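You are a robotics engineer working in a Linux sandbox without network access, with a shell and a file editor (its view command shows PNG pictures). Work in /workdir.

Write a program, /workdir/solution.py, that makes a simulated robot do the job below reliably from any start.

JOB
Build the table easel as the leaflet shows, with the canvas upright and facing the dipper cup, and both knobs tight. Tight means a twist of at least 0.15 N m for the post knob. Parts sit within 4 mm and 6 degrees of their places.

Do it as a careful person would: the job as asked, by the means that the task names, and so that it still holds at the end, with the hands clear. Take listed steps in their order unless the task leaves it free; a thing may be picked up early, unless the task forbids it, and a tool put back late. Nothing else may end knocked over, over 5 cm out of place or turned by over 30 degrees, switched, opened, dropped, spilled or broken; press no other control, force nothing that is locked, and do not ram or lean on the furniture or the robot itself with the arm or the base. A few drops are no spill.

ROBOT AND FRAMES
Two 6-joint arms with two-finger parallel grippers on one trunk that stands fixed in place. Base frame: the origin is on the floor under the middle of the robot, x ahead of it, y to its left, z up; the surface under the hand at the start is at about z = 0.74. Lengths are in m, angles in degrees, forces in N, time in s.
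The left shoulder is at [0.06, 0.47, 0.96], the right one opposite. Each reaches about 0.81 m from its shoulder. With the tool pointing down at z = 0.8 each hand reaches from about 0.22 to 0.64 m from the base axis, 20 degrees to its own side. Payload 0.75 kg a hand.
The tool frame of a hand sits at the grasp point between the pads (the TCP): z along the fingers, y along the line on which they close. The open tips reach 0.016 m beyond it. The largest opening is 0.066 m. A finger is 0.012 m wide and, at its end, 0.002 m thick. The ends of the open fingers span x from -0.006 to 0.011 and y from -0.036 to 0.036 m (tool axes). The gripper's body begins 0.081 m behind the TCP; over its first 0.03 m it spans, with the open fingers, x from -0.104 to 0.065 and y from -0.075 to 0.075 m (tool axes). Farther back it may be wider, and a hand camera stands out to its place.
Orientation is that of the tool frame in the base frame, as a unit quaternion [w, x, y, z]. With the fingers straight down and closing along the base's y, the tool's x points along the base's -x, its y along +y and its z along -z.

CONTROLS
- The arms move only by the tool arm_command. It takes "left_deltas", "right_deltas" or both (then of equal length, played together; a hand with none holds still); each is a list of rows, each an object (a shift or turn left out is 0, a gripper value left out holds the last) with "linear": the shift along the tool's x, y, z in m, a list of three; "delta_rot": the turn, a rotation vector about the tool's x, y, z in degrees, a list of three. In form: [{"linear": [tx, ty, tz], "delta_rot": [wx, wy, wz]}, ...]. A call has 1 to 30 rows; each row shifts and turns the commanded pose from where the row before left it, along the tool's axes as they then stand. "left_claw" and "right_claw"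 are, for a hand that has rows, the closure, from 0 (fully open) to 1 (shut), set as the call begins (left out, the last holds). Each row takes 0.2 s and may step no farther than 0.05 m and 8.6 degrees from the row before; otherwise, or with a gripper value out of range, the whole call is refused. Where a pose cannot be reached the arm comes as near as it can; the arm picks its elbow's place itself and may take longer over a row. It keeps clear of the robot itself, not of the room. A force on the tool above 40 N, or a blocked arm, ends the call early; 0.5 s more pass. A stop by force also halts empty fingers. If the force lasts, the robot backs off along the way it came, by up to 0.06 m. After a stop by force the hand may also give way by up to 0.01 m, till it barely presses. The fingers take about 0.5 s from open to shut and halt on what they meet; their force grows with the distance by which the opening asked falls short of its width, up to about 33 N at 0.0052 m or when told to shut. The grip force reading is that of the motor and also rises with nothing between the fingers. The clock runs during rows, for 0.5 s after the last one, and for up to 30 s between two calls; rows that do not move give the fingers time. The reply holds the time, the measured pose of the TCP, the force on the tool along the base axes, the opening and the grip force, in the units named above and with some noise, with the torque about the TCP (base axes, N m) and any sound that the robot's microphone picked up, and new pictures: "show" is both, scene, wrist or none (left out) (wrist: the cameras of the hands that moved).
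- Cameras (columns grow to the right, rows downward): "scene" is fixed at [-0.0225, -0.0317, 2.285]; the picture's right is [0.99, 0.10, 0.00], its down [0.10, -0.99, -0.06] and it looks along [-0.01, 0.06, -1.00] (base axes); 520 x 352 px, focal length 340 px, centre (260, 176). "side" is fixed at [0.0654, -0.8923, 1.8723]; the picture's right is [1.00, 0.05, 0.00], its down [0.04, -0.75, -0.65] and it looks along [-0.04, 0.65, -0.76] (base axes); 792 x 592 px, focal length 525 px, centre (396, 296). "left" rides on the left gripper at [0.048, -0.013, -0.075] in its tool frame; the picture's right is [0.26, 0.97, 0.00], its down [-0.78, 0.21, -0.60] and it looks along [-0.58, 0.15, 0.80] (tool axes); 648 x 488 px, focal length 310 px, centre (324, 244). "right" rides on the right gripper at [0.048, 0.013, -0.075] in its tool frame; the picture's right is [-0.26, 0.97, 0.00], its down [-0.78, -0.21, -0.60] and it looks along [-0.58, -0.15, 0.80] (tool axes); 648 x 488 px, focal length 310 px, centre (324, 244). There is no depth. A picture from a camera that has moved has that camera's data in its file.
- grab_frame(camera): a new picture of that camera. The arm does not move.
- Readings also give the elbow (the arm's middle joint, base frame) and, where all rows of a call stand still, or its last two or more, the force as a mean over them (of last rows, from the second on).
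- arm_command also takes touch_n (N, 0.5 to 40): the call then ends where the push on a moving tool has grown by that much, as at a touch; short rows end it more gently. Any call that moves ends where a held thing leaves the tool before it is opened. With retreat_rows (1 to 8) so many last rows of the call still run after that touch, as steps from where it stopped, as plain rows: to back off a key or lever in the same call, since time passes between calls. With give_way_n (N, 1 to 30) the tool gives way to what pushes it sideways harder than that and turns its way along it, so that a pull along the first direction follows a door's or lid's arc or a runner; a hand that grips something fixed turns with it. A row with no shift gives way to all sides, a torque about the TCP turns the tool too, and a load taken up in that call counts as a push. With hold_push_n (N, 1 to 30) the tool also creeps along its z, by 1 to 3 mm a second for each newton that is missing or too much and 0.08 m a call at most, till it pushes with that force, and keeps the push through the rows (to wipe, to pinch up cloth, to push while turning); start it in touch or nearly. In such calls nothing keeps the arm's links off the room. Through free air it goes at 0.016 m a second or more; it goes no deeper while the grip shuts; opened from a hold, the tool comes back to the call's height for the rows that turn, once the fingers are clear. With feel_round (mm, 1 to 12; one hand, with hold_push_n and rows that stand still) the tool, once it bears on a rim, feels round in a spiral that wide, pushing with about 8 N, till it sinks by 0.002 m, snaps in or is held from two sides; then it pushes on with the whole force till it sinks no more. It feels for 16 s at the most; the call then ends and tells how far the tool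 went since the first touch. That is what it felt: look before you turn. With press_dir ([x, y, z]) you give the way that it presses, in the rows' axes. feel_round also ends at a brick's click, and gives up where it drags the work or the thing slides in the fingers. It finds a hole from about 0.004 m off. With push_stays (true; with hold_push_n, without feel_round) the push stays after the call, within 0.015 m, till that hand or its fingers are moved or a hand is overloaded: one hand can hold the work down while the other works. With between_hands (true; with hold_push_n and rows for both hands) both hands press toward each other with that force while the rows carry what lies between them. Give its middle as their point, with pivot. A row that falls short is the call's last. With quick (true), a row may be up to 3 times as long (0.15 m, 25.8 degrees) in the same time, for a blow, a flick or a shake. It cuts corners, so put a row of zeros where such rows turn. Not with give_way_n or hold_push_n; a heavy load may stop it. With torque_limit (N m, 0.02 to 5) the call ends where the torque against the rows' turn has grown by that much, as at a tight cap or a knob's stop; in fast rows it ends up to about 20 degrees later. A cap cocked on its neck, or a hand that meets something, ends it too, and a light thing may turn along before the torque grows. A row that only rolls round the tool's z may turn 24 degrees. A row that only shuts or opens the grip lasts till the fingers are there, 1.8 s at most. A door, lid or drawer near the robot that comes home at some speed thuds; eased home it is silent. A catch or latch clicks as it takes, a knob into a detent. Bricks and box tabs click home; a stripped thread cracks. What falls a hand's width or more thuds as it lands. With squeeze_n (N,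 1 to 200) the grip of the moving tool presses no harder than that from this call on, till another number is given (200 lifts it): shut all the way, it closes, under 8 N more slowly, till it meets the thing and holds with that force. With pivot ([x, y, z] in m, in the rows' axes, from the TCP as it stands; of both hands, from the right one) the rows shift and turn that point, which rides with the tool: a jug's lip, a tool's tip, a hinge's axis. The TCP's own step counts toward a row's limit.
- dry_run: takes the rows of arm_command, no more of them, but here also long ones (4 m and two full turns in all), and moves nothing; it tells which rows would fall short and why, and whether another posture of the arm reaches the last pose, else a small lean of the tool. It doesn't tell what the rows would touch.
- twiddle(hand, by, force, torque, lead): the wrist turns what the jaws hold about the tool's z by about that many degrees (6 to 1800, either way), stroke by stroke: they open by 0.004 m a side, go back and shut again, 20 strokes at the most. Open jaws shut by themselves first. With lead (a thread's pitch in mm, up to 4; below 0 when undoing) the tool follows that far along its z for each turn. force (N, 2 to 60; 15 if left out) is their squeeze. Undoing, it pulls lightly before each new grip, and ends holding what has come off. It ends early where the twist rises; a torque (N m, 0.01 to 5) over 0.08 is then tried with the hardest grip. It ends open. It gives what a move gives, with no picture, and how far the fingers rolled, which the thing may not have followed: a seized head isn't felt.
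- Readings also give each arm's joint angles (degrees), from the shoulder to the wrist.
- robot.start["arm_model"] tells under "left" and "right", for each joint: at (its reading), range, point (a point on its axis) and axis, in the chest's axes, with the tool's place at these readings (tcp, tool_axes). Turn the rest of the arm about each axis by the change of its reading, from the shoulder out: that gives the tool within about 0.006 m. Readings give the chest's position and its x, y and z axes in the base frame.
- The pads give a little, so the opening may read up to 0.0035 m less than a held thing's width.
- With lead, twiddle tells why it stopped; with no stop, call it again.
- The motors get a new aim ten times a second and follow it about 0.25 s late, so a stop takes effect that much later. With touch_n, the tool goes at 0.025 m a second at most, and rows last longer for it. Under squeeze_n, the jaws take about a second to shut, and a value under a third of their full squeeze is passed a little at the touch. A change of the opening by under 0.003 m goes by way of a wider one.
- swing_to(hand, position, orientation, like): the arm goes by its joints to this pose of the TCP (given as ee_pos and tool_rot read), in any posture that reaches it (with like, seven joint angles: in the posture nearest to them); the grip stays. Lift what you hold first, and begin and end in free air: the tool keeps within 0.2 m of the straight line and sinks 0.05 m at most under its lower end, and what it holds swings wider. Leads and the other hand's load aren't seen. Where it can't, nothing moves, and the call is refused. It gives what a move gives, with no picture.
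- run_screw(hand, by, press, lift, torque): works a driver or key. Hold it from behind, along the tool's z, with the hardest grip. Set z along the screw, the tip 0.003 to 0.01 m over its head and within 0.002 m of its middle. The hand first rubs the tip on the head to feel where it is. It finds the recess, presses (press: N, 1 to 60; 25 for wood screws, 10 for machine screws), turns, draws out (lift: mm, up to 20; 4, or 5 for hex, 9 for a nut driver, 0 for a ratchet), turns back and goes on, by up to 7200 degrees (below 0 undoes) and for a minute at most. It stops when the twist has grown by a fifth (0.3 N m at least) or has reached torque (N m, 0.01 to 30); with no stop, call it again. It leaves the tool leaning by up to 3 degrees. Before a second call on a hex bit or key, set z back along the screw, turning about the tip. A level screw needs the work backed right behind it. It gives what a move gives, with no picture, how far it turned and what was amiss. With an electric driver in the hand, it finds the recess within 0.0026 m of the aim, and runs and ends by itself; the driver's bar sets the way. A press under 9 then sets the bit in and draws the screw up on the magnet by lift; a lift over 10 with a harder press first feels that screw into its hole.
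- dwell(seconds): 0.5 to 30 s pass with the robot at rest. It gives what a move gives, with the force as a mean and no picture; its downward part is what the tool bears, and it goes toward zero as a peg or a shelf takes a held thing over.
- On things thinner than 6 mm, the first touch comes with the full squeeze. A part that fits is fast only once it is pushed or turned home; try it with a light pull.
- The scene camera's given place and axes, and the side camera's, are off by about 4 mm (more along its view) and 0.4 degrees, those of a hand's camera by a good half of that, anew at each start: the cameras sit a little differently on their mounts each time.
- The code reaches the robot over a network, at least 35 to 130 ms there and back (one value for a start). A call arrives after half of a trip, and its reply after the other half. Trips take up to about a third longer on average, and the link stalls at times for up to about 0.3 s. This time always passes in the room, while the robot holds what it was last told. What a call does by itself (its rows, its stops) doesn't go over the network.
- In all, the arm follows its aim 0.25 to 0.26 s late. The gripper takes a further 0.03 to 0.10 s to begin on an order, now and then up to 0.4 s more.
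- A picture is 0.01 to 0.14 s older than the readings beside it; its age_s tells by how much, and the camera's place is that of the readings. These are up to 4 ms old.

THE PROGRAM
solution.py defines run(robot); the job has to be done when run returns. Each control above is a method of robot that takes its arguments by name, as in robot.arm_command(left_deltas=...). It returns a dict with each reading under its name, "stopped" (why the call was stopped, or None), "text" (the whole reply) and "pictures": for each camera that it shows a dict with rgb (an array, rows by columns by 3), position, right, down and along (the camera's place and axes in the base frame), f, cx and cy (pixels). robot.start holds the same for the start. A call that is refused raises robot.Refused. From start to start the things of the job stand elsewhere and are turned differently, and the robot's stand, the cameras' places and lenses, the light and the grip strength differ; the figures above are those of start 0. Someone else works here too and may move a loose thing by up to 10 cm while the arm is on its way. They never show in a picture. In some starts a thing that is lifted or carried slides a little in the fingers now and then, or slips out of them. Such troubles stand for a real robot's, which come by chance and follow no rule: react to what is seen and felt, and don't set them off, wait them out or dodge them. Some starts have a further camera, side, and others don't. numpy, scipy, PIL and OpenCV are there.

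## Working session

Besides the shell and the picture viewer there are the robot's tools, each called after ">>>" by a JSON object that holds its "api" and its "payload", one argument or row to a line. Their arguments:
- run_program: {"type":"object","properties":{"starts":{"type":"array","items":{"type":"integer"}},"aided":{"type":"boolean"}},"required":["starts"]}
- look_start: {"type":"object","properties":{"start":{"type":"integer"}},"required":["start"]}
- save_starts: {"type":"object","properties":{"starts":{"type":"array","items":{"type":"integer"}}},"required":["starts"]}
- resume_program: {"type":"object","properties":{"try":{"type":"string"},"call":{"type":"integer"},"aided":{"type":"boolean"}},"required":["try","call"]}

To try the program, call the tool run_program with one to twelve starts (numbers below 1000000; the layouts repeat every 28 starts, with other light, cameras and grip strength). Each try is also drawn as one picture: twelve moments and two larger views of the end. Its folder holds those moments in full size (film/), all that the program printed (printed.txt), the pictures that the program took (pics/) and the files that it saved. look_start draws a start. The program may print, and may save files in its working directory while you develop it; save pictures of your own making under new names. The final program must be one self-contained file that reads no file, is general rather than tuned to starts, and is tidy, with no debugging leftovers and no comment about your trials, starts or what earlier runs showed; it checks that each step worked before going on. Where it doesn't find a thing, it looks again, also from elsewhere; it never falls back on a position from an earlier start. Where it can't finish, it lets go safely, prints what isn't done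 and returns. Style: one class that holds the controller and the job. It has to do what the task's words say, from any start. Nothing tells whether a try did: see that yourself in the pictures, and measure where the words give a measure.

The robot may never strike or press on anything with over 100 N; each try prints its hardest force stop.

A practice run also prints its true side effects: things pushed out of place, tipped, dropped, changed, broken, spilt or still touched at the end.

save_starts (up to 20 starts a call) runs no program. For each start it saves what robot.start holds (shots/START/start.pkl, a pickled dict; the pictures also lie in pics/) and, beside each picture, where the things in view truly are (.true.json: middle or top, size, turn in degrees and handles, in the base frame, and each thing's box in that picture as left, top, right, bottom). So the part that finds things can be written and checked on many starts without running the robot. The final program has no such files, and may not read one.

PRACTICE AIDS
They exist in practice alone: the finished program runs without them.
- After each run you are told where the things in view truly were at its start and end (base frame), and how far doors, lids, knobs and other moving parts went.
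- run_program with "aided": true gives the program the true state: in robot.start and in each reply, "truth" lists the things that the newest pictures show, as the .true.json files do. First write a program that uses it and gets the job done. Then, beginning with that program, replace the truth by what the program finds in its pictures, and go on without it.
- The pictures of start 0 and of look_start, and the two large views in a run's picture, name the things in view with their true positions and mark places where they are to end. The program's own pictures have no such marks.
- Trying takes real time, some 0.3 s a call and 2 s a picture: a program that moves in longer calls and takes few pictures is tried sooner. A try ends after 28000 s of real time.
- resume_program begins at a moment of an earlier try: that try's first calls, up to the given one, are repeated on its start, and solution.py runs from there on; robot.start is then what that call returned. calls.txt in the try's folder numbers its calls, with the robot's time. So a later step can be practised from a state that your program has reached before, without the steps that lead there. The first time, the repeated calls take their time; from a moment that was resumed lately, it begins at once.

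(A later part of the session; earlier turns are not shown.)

```bash
cd /workdir; grep -c " ok " /tmp/bg.out; grep -v " ok " /tmp/bg.out | tail -20; cat src/f_afind.py; cat /tmp/x2.py
```

```text
26

    # ------------------------------------------------------------ finding the things

    def look_down_at(self, arm, spots, distance=380):
        """Views of spots on the table from high above."""
        views = []
        for x, y in spots:
            if self.go_and_see(arm, np.array([(x, y, TABLE)]), (distance,), (65, 77, 89)):
                views += self.look(arm)
        return views

    def overview(self, arm):
        side = -SIDE[arm.hand]
        views = self.look_down_at(arm, ((290, 350 * side), (560, 370 * side),
                                        (600, 100 * side), (300, 70 * side)))
        self.swing(arm, PARKED)
        return views

    def sight_foot(self, arm):
        """Looks about until this arm's camera, still uncorrected, shows the foot well."""
        spots = [(400, 50), (520, -50), (400, -150), (450, 200), (330, -30), (580, 100)]
        for spot in ([self.foot.pose[:2, 3]] if self.foot else []) + spots:
            for view in self.look_down_at(arm, [spot]):
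                for _, pose in likely_poses(mosaics([view]), SHAPES["foot"], np.eye(4), 2):
                    foot = new_thing("foot", pose)
                    fit([view], [(foot, UNKNOWN)], [], (8, 6, 4, 3, 2, 2))
                    if foot.support > 0.7 and foot.shown > 100:
                        self.foot = self.foot or new_thing("foot", pose)
                        self.note_sighting(view, foot, self.foot.pose)
                        return self.swing(arm, PARKED)
        raise RuntimeError("the easel's foot was not found")

    def circle_foot(self, arm):
        """Sights the foot from seven postures that differ as much as they can."""
        joints, _ = self.viewpoints(arm, self.foot.pose[:3, 3], (340, 380), (50, 60, 70, 80, 89))
        joints = self.random.permutation(joints)[:1500]
        joints = joints[self.clearance(arm, joints) > 20]
        postures, views = [joints[norm(joints - arm.joints).argmin()]], []
        while len(postures) < 7:
            apart = norm((joints[:, None] - np.array(postures)) * (1, 1, 1, .6, .8, .4)).min(1)
            postures.append(joints[apart.argmax()])
        while postures:
            self.swing(arm, postures.pop(norm(np.array(postures) - arm.joints).argmin()))
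            views += self.look(arm)
            view, foot = views[-1], new_thing("foot", self.foot.pose)
            turns = grid(0, 0, 0, span(6, .5), span(6, .5), span(6, 2))
            foot.pose = hunt([view], [foot], view.pose, turns, []) @ foot.pose
            fit([view], [(foot, UNKNOWN)], [], (8, 6, 4, 3, 2, 2))
            self.note_sighting(view, foot, self.sightings[0].place)
        return views

    def survey(self):
        """Learns the arms' errors from views of the foot, then finds everything on the table."""
        self.things, self.foot, self.sightings, views = [UNSEEN], None, [], []
        self.park()
        for arm in self.arms.values():
            self.sight_foot(arm)
        self.calibrate()
        for arm in self.arms.values():
            views += self.circle_foot(arm) + self.overview(arm)
        misfits = self.calibrate()
        if len(misfits) < 10 or np.median(misfits) > 3:
            return False
        for view in views:
            tune = self.arms[view.hand].tune
            view.pose = tuned_tool(view.hand, tune, view.joints) @ tuned_mount(view.hand, tune)
        self.find_kit(views)
        return True

    def find_kit(self, views):
        """Finds all things in these views. A part that does not show clearly waits until the others
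        have their places, and is looked for from elsewhere if it hardly shows at all."""
        self.things, mosaic, wanted = [self.foot], mosaics(views), list(KIT)
        for least in (CLEAR_MATCH, 0):
            for kind in tuple(wanted):
                thing = self.find(kind, ways_to_lie(kind)[0][0], views, mosaic)
                if thing.merit >= least or kind not in LOOSE:
                    self.add(thing, views)
                    wanted.remove(kind)
        self.front = max(table_front(mosaic), self.extent(X)[0] - 70)
        self.table_ends = self.fence()
        self.things.append(self.table_ends)
        for part in self.loose_parts():
            if part.merit < FAINT_MATCH:
                self.seek(part)

    def extent(self, axis):
        """From where to where the job's own things lie."""
        values = np.hstack([apply(thing.pose, thing.shape.points)[:, axis] for thing in self.things
                            if thing.kind not in ("leaflet", "obstacle")])
        return values.min(), values.max()

    def fence(self):
        """The two ends of the table, where other work lies."""
        right, left = self.extent(Y)
        return obstacle((170, 1000, max(450, left + 50), 900, 0, 830),
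                        (170, 1000, -900, min(-450, right - 50), 0, 830))

    def no_ground(self, overhang):
        """Where nothing may be put."""
        off_the_edge = obstacle((-400, self.front - overhang, -900, 900, 0, 830))
        return [PLATFORM, self.table_ends, off_the_edge]

    def find(self, kind, lying, views, mosaic, middle=(450, 0), reach=(600, 560)):
        """The best match for a thing of this kind that lies this way, clear of known things."""
        matches = [new_thing(kind, np.eye(4))]
        likely = [(merit / (1 + norm((pose[:2, 3] - middle) / reach) ** 8), pose)
                  for merit, pose in likely_poses(mosaic, SHAPES[kind], lying, 300)]
        for merit, pose in sorted(likely, key=first, reverse=True):
            if pose[X, 3] < PLATFORM_FRONT + 7 or gap_to(new_thing(kind, pose), self.things) < -3:
                continue
            if kind == "leaflet":
                slides = grid(span(100, 3), 0, 0, 0, 0, 0)
                leaflet = new_thing(kind, pose)
                nearest = best_views(views, leaflet, self.things, 4)
                pose = hunt(nearest, [leaflet], pose, slides, self.things) @ pose
            for flip in TWO_WAYS[:1 + (kind == "ledge")]:
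                thing = new_thing(kind, pose @ turn(Z, flip))
                scene = self.things + [new_thing(part.kind, pose @ part.seat)
                                       for part in self.mounted() if kind == "foot"]
                fit(best_views(views, thing, scene), [(thing, support_at(pose))], scene,
                    (5, 4, 3, 2))
                thing.merit = merit * thing.support ** 2
                matches.append(thing)
            if len(matches) > 10:
                break
        return max(matches, key=lambda thing: thing.merit)

    def add(self, thing, views):
        """Takes a thing into the scene, with what belongs to it."""
        if thing.kind == "canvas":
            painted = []
            for side in (-1, 1):
                face = grid(span(50, 5), 8.5 * side, range(25, 85, 5))
                red, _, blue = colour_of(views, thing, face, self.things).T + 0.01
                painted.append((np.log(blue / red) > 0.3).sum() / (len(blue) + 20))
            thing.pose = thing.pose @ turn(Z, 180 * np.argmax(painted))
            self.things.append(new_thing("rest", on_table(*thing.pose[:2, 3], heading(thing.pose))))
        self.things.append(thing)
        if thing.kind == "foot":
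            self.foot = thing
            self.set_easel(thing.pose)
            self.things += self.mounted()
        if thing.kind == "holder":
            posts = [new_thing("post", thing.pose @ shift(x, 0, 6)) for x in (-35, 35)]
            for post in posts:
                nearest = best_views(views, post, self.things)
                fit(nearest, [(post, ON_TABLE)], self.things, (4, 3, 2))
            self.things += sorted(posts, key=lambda post: post.support)[len(self.mounted("post")):]

    def belongings(self, thing):
        """What stands on a thing or under it, and so moves with it."""
        kinds = {"post": ("holder", "post"), "canvas": ("rest",)}.get(thing.kind, ())
        others = [other for other in self.things if other.kind in kinds and other.seat is None]
        return self.mounted() if thing is self.foot else others

    def locate(self, thing, views):
        """Finds a thing near its supposed place. Raises LookupError if it is gone."""
        yaws = {15: 0, 90: span(24, 3)}.get(thing.shape.period, span(10, 1))
        before, held = thing.pose, any(arm.load is thing for arm in self.arms.values())
        plane = before if held else before @ turn(X, -roll_of(before))
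        thing.pose = hunt(views, [thing], plane, grid(span(9, 1), span(9, 1), 0, 0, 0, yaws),
                          self.things) @ before
        fit(views, [(thing, support_at(before))], self.things, (4, 3, 2, 2))
        if thing.support < 0.4:
            thing.pose = before
            raise LookupError(f"the {thing.kind} is not where it was", thing)

    def seek(self, lost):
        """Looks for a thing that has moved: round its last place, then all over the table."""
        x, y = lost.pose[:2, 3]
        group = [lost, *self.belongings(lost)]
        top = TABLE + 30 + max(thing.shape.size[Z] for thing in group)
        guard = obstacle((x - 200, x + 200, y - 200, y + 200, 0, top))
        if all(arm.load is None or arm.load is lost for arm in self.arms.values()):
            self.withdraw()
        fences = [thing for thing in self.things if thing.kind == "obstacle"]
        known = without(self.things, *group, *fences)
        kind, views = "holder" if lost.kind == "post" else lost.kind, []
        for wide in (False, True):
            self.things = known + fences + [guard]
            self.park()
            if wide:
                views += sum(map(self.overview, self.free_arms()), [])
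            else:
                nearest = min(self.free_arms(), key=lambda arm: SIDE[arm.hand] * y)
                views += self.look_down_at(nearest, grid((x - 40, x + 40), (y - 40, y + 40)),
                                           max(320, top - TABLE + 150))
            self.things, mosaic = list(known), mosaics(views)
            for lyings in ways_to_lie(kind):
                found = max((self.find(kind, lying, views, mosaic, (x, y), 800 if wide else 200)
                             for lying in lyings), key=lambda thing: thing.merit * thing.shown)
                if found.merit > (FAINT_MATCH if wide else CLEAR_MATCH):
                    self.add(found, views)
                    return self.things.append(self.fence())
        raise RuntimeError(f"the {lost.kind} was not found again")
from off import *
import sys
def multi(v,pose,L):
    feet=[new_thing('foot',pose@twist(l)) for l in L]
    for f in feet: fit([v],[(f,UNKNOWN)],[],(8,6,4,3,2,2))
    return feet
for run in sys.argv[1:]:
  try: V=views(run)
  except Exception as e: print(run,e); continue
  first_cal=min([int(l.split()[0][1:]) for l in open('runs/%s/log.txt'%run) if 'calib' in l] or [99])
  for v in [ready(v) for v in V if v.n<=first_cal]:
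    out=[]
    for m,pose in likely_poses(mosaics([v]),SHAPES['foot'],np.eye(4),2):
        t=time.process_time()
        F=multi(v,pose,sorted(grid(0,0,0,span(5,5),span(5,5),0),key=norm))
        b=max(F,key=lambda f:f.support)
        out.append(' '.join('%.0f'%(100*f.support) for f in F)+' /%.0f'%b.shown)
    print(run[4:],v.n,v.hand[0],out,flush=True)
```

```bash
cd /workdir; cat src/d_vision.py; cat src/i_job.py; wc -l src/*.py
```

```text
# ---------------------------------------------------------------- seeing

def firmness(*play):
    """How firmly a camera or a thing is held, from its play along and about its own axes."""
    return np.diag(1 / np.array(play))


STEADY = firmness(.25, .25, .25, .07, .07, .07)
ADRIFT = firmness(2, 2, 2, .4, .4, .4)
UNKNOWN = firmness(30, 30, 30, 8, 8, 8)
ASKEW = firmness(4, 4, 4, 2, 2, 2)
ON_TABLE = firmness(8, 8, .7, .2, .2, 8)
ON_SITE = firmness(3, 3, 1.5, .4, .4, 1.5)
MOUNTED = firmness(.4, .4, .5, .4, .4, 1.5)
BETWEEN_PADS = firmness(2, .7, 2, .6, 2, .6)
GRAZING = 0.12


def project(view, points):
    """Pixels of points given in the camera's frame."""
    return points[..., :2] / np.maximum(points[..., 2:], 5) * view.focal + view.centre


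def finger_free(view, mount, opening):
    """The pixels that the hand's own fingers leave free."""
    covered = np.zeros(view.image.shape[:2], np.uint8)
    for piece, side in itertools.product(FINGER_OUTLINE, (-1, 1)):
        pixels = project(view, apply(inv(mount), (piece + (0, opening / 2, 0)) * (1, side, 1)))
        cv2.fillConvexPoly(covered, cv2.convexHull(pixels.round().astype(np.int32)), 1)
    return cv2.dilate(covered, np.ones((13, 13), np.uint8)) == 0


def blocked(points, eye, things, balls):
    """Which points are hidden from the eye by the things or by the balls."""
    rays = points - eye

    def meeting(centres, radii):
        ahead = (centres - eye) @ unit(rays).T
        depth = np.clip(ahead, 0, norm(rays))
        return (norm(centres - eye) ** 2 - radii ** 2)[:, None] < depth * (2 * ahead - depth)

    balls = np.reshape(balls, (-1, 4))
    hidden = meeting(balls[:, :3], balls[:, 3] + 2).any(0)
    middles = np.array([thing.pose[:3] @ (*thing.shape.middle, 1) for thing in things])
    reaches = norm(np.array([thing.shape.size for thing in things])) / 2
    for thing, near in zip(things, meeting(middles, reaches)):
        if near.any():
            axes, boxes = thing.pose[:3, :3].T, thing.shape.solids
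            start, way = axes @ (eye - thing.pose[:3, 3]), (axes @ rays[near].T)[:, None] + 1e-9
            a, b = ((corner - start).T[..., None] / way
                    for corner in (boxes[:, 0::2] + 0.03, boxes[:, 1::2] - 0.03))
            enter, leave = np.minimum(a, b).max(0), np.maximum(a, b).min(0)
            hidden[near] |= ((leave > np.maximum(enter, 0)) & (enter < 1)).any(0)
    return hidden


def outline(view, thing, scene):
    """The thing's edge points that the view should show, with their pixels and normals there.
    Of a face that is seen at a grazing angle, only the silhouette counts."""
    model, relative = thing.shape, inv(view.pose) @ thing.pose
    sight = unit(inv(relative)[:3, 3] - model.points)
    aside, aspect = unit(np.cross(model.along, sight)), model.faces * sight
    silhouette = (aspect < 0).any(1)
    sharp = model.points + model.bulge[:, None] * aside
    sideways = aside * (aside * model.faces).sum(1)[:, None]
    outward = np.where(silhouette[:, None], sideways, model.faces)
    points = sharp + model.rounding[:, None] * (unit(outward) - model.faces)
    seen = apply(relative, points)
    pixels = project(view, seen)
    height, width = view.free.shape
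    shown = ((seen[:, 2] > 20) & (pixels > 4).all(1) & (pixels < (width - 5, height - 5)).all(1)
             & ((model.facing * sight).sum(1) >= 0)
             & (silhouette | ~((aspect > 0) & (aspect < GRAZING)).any(1)))
    shown[shown] = view.free[tuple(pixels[shown].round().astype(int).T[::-1])]
    screens = [thing] + [other for other in scene if other is not thing]
    shown[shown] = ~blocked(apply(thing.pose, sharp[shown]), view.pose[:3, 3], screens, view.balls)
    ahead = project(view, apply(relative, points + model.along)) - pixels
    shown &= norm(ahead) > 0.1
    return Record(points=points[shown], along=model.along[shown], pixels=pixels[shown],
                  weight=(model.weight * np.minimum(norm(ahead), 1))[shown],
                  normals=unit(ahead[shown, ::-1] * (-1, 1)))


def seek_edges(view, pixels, normals, reach):
    """Offsets along the normals to the best edge within reach, and the edges' contrast."""
    steps = np.arange(-reach - 1, reach + 1.01, 0.5)
    colours = 0
    for aside in (-1.5, 0, 1.5):
        spots = (pixels + aside * normals[:, ::-1] * (1, -1))[:, None]
        spots = (spots + steps[:, None] * normals[:, None]).astype(np.float32)
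        colours = colours + 1.0 * cv2.remap(view.image, spots, None, cv2.INTER_LINEAR,
                                            borderMode=cv2.BORDER_REPLICATE)
    slope = norm(colours[:, 2:] - colours[:, :-2]) / 1.73 / (colours.mean((1, 2))[:, None] + 75)
    before, here, after, steps = slope[:, :-2], slope[:, 1:-1], slope[:, 2:], steps[2:-2]
    merit = ((here >= before) & (here > after)) * np.minimum(here, 0.15 + 0.1 * here)
    best = np.arange(len(pixels)), (merit * np.exp(-0.8 * (steps / reach) ** 2)).argmax(1)
    curve = np.minimum(before[best] - 2 * here[best] + after[best], -1e-6)
    return steps[best[1]] + 0.25 * np.clip((before[best] - after[best]) / curve, -1, 1), merit[best]


def edge_maps(image, free, spread):
    """Edge strength in per cent, for each of twelve directions of the edge's normal."""
    light = np.log(image.astype(np.float32) + 25)
    gx, gy = (cv2.Sobel(light, cv2.CV_32F, *order) / 8 for order in ((1, 0), (0, 1)))
    xx, xy, yy = (np.einsum("ijk,ijk->ij", a, b) for a, b in ((gx, gx), (gx, gy), (gy, gy)))
    strength = np.minimum(1000 * np.sqrt(xx + yy), 100) * free
    direction, brush = np.arctan2(2 * xy, xx - yy), np.ones((spread, spread), np.uint8)
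    shares = (np.clip(4 * np.cos(direction - k * np.pi / 6) - 2.6, 0, 1) for k in range(12))
    maps = (cv2.dilate((strength * share).astype(np.uint8), brush) for share in shares)
    return np.array([cv2.GaussianBlur(layer, (0, 0), 1) for layer in maps])


def direction_bin(along):
    return np.round(np.arctan2(along[..., 0], -along[..., 1]) * 12 / np.pi).astype(int) % 12


def hunt(views, things, frame, motions, scene):
    """Of these small motions in the given frame, the one that lays the things best on the
    pictures' edges."""
    moves = frame @ twist(motions) @ inv(frame)
    merit = -0.05 * norm(motions)
    for view, thing in itertools.product(views, things):
        seen = outline(view, thing, scene)
        if view.maps is None:
            view.maps = edge_maps(view.image, view.free, 3)
        stride = len(seen.points) // 150 + 1
        points, along, weight = seen.points[::stride], seen.along[::stride], seen.weight[::stride]
        for some in batches(len(moves), 500):
            relative = inv(view.pose) @ moves[some] @ thing.pose
            pixels = project(view, apply(relative, points))
            ways = direction_bin(project(view, apply(relative, points + along)) - pixels)
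            at = np.clip(pixels.round().astype(int), 0, np.array(view.free.shape[::-1]) - 1)
            merit[some] += view.maps[ways, at[..., 1], at[..., 0]] @ weight * stride / 100
    return moves[merit.argmax()]


def carried_over(pose):
    """The matrix that turns a small motion of a frame into that of another frame at this pose."""
    back = pose[:3, :3].T
    lever = np.radians(back @ np.cross(pose[:3, 3], np.eye(3)))
    return np.block([[back, lever], [0 * back, back]])


def fit(views, loose, scene, reaches=(5, 4, 3, 2, 2), view_holds=None):
    """Lays the things' edges on the pictures. `loose` pairs each thing with how firmly it is held:
    to its seat if the foot comes first, else to its present pose.
    Sets each thing's `support`, the share of its edges that were found, and
    `doubt`, the covariance of its pose."""
    items = [thing for thing, _ in loose] + list(views)
    firm = block_diag(*(hold for _, hold in loose), *(view_holds or [STEADY] * len(views)))
    seated = [i for i, (thing, _) in enumerate(loose)
              if thing.seat is not None and items[0].kind == "foot"]
    expected = np.array([item.pose for item in items])
    for reach in reaches:
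        marks = []
        for i, j in itertools.product(range(len(loose)), range(len(loose), len(items))):
            seen = outline(items[j], items[i], scene)
            if len(seen.points):
                offsets, contrast = seek_edges(items[j], seen.pixels, seen.normals, reach)
                seen.pixels += offsets[:, None] * seen.normals
                seen.clear = np.clip(contrast / 0.07, 0, 1) ** 2
                marks.append((i, j, seen))
        for _ in range(3):
            ties = np.eye(len(firm))
            for i in seated:
                expected[i] = items[0].pose @ items[i].seat
                ties[6 * i:6 * i + 6, :6] = -carried_over(items[i].seat)
            strain = untwist(inv(expected) @ np.array([item.pose for item in items])).ravel()
            ties = firm @ ties
            normal, pull = ties.T @ ties, -ties.T @ firm @ strain
            for i, j, seen in marks:
                view, relative = items[j], inv(items[j].pose) @ items[i].pose
                points = apply(relative, seen.points)
                seen.error = ((seen.pixels - project(view, points)) * seen.normals).sum(1)
                slant = (seen.normals * points[:, :2]).sum(1) / points[:, 2]
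                push = np.c_[seen.normals, -slant] * view.focal / points[:, 2:]
                local = push @ relative[:3, :3]
                rates = np.c_[local, np.radians(np.cross(seen.points, local)),
                              -push, -np.radians(np.cross(points, push))]
                weight = seen.weight * seen.clear / (1 + (seen.error / (0.3 * reach)) ** 2)
                at = np.r_[6 * i:6 * i + 6, 6 * j:6 * j + 6]
                normal[np.ix_(at, at)] += rates.T @ (rates * weight[:, None])
                pull[at] += rates.T @ (weight * seen.error)
            for item, step in zip(items, np.linalg.solve(normal, pull).reshape(-1, 6)):
                item.pose = item.pose @ twist(step)
    doubt = inv(normal)
    for i, (thing, _) in enumerate(loose):
        own = [seen for k, _, seen in marks if k == i]
        thing.shown = sum(seen.weight.sum() for seen in own)
        found = sum(seen.weight @ (seen.clear * (abs(seen.error) < 1.2)) for seen in own)
        thing.support = found / (thing.shown + 2)
        thing.doubt = doubt[6 * i:6 * i + 6, 6 * i:6 * i + 6]



    # ------------------------------------------------------------ the job

    def persist(self, action, tries, failure):
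        """Repeats an action until it reports success, finding again whatever goes astray."""
        for _ in range(tries):
            try:
                for part in self.loose_parts():
                    if roll_of(part.pose):
                        self.set_upright(part)
                if action():
                    return
            except LookupError as mishap:
                reason, lost = mishap.args
                print(f"Looking again: {reason}.")
                self.seek(lost)
        raise RuntimeError(failure)

    def prepare(self):
        """One move toward having the foot at its site and each part where it can be mounted from.
        True if nothing is left to do."""
        path, _ = self.foot_path(self.site)
        if path is None:
            raise RuntimeError("there is no free way for the foot")
        for step in self.steps:
            move = step.kind in LOOSE and self.plan_clearing(step, path)
            if move:
                self.relay(move)
                step.prepared = not move.hooked
                return False
        miss = untwist(inv(self.site) @ self.foot.pose)
        if norm(miss[:2]) < 10 and abs(miss[5]) < 4:
            self.site = self.foot.pose
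            return True
        move = self.plan_drag(path)
        if move is None:
            raise RuntimeError("the foot cannot be brought within reach of both hands")
        self.drag(move)
        return False

    def advance(self, step):
        """One move for a step of the leaflet. True if the step is done."""
        if not self.mounted():
            self.persist(self.prepare, 25, "the foot could not be brought to its place")
        self.site = on_table(*self.foot.pose[:2, 3], heading(self.foot.pose))
        move = self.plan(step)
        if move is None:
            raise RuntimeError(f"the {step.kind} cannot be reached")
        if not move.final:
            return self.relay(move)
        self.take(move)
        self.lift(move.arm)
        return self.mount(step, move)

    def build(self):
        self.persist(self.survey, 2, "the cameras could not be calibrated")
        self.choose_site()
        for step in self.steps:
            advance = functools.partial(self.advance, step)
            self.persist(advance, 8, f"the {step.kind} does not go in")

    def withdraw(self):
        """Leaves what a hand still holds, where it was taken from if the way is open, and parks."""
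        troubles = RuntimeError, LookupError, self.robot.Refused
        for arm in self.arms.values():
            with contextlib.suppress(*troubles):
                if arm.load and self.clearance(arm, arm.joints) > 2:
                    self.put_down(arm.move, arm.move.origin)
            with contextlib.suppress(*troubles):
                if arm.shut:
                    self.release(arm.move, LIFT)
        with contextlib.suppress(*troubles):
            self.park()

    def run(self):
        try:
            self.build()
        except (RuntimeError, LookupError, ValueError, self.robot.Refused) as trouble:
            print(f"Stopped: {trouble}.")
        self.withdraw()
        missing = [step.kind for step in self.steps if not step.part]
        print(f"Not done: {', '.join(missing)}." if missing else "The easel is built.")

   111 src/a_geometry.py
   111 src/b_arm.py
   202 src/c_models.py
   194 src/d_vision.py
   120 src/d_xsearch.py
   504 src/e_control.py
   196 src/f_afind.py
   273 src/f_plan.py
   328 src/g_handle.py
    83 src/i_job.py
     3 src/z_main.py
  2125 total
```

```bash
cd /workdir; sed -i "s/'calib' in l/'] calib' in l/" /tmp/x2.py; ls runs | tail -30; head -20 runs/044_start237/log.txt; cat py; cat tools/off.py
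```

```text
042_start185
042_start186
042_start187
042_start188
042_start189
042_start202
043_start195
043_start207
043_start208
043_start213
043_start215
043_start216
043_start217
043_start218
043_start219
043_start220
043_start221
043_start230
044_start224
044_start225
044_start226
044_start227
044_start228
044_start229
044_start231
044_start232
044_start233
044_start234
044_start237
044_start243
TB Traceback (most recent call last):
  File "solution.py", line 2267, in build
    if not s.sightings: s.persist(s.survey,2,'calib')
                        ~~~~~~~~~^^^^^^^^^^^^^^^^^^^^
  File "solution.py", line 2050, in persist
    if action():
       ~~~~~~^^
  File "solution.py", line 1299, in survey
    self.sight_foot(arm)
    ~~~~~~~~~~~~~~~^^^^^
  File "solution.py", line 1273, in sight_foot
    raise RuntimeError("the easel's foot was not found")
RuntimeError: the easel's foot was not found
 Traceback (most recent call last):
  File "solution.py", line 2267, in build
    if not s.sightings: s.persist(s.survey,2,'calib')
                        ~~~~~~~~~^^^^^^^^^^^^^^^^^^^^
  File "solution.py", line 2050, in persist
    if action():
       ~~~~~~^^
#!/bin/bash
cd /workdir; rm -f view/a.png; PYTHONPATH=$PYTHONPATH:/workdir/tools exec python3 "$@"
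import sys,glob; sys.path.insert(0,'/workdir/tools')
from easel import *
KEEP=False
class NoRobot:
    start={'time':0}; Refused=Exception
def load(run,n,cls=Base): return cls(NoRobot(),open(glob.glob('/workdir/runs/%s*/ck_%s.pkl'%(run,n))[0],'rb').read())
def views(run,c=None):
    d=glob.glob('/workdir/runs/%s*'%run)[0]; out=[]
    F={h:sorted((f for f in glob.glob(d+'/pics/*_%s.png'%h)),key=lambda f:int(f.split('/')[-1].split('_')[0])) for h in HANDS}
    for b in pickle.load(open(d+'/trace.pkl','rb'))[1]:
        m=loads(b); v=Record(**m); out.append(v)
    for v in out[::-1]: v.file=F[v.hand].pop()
    return out
def ready(v,tune=None):
    tune=v.tune if tune is None else tune
    v.rgb=cv2.imread(v.file)[...,::-1]; v.image=cv2.GaussianBlur(np.ascontiguousarray(v.rgb),(0,0),.7); v.focal=309.7; v.centre=np.array([323.5,243.5]); v.maps=None; v.rgb=v.rgb if KEEP else None
    mount=tuned_mount(v.hand,tune); v.pose=tuned_tool(v.hand,tune,v.joints)@mount; v.free=finger_free(v,mount,v.opening); return v
```

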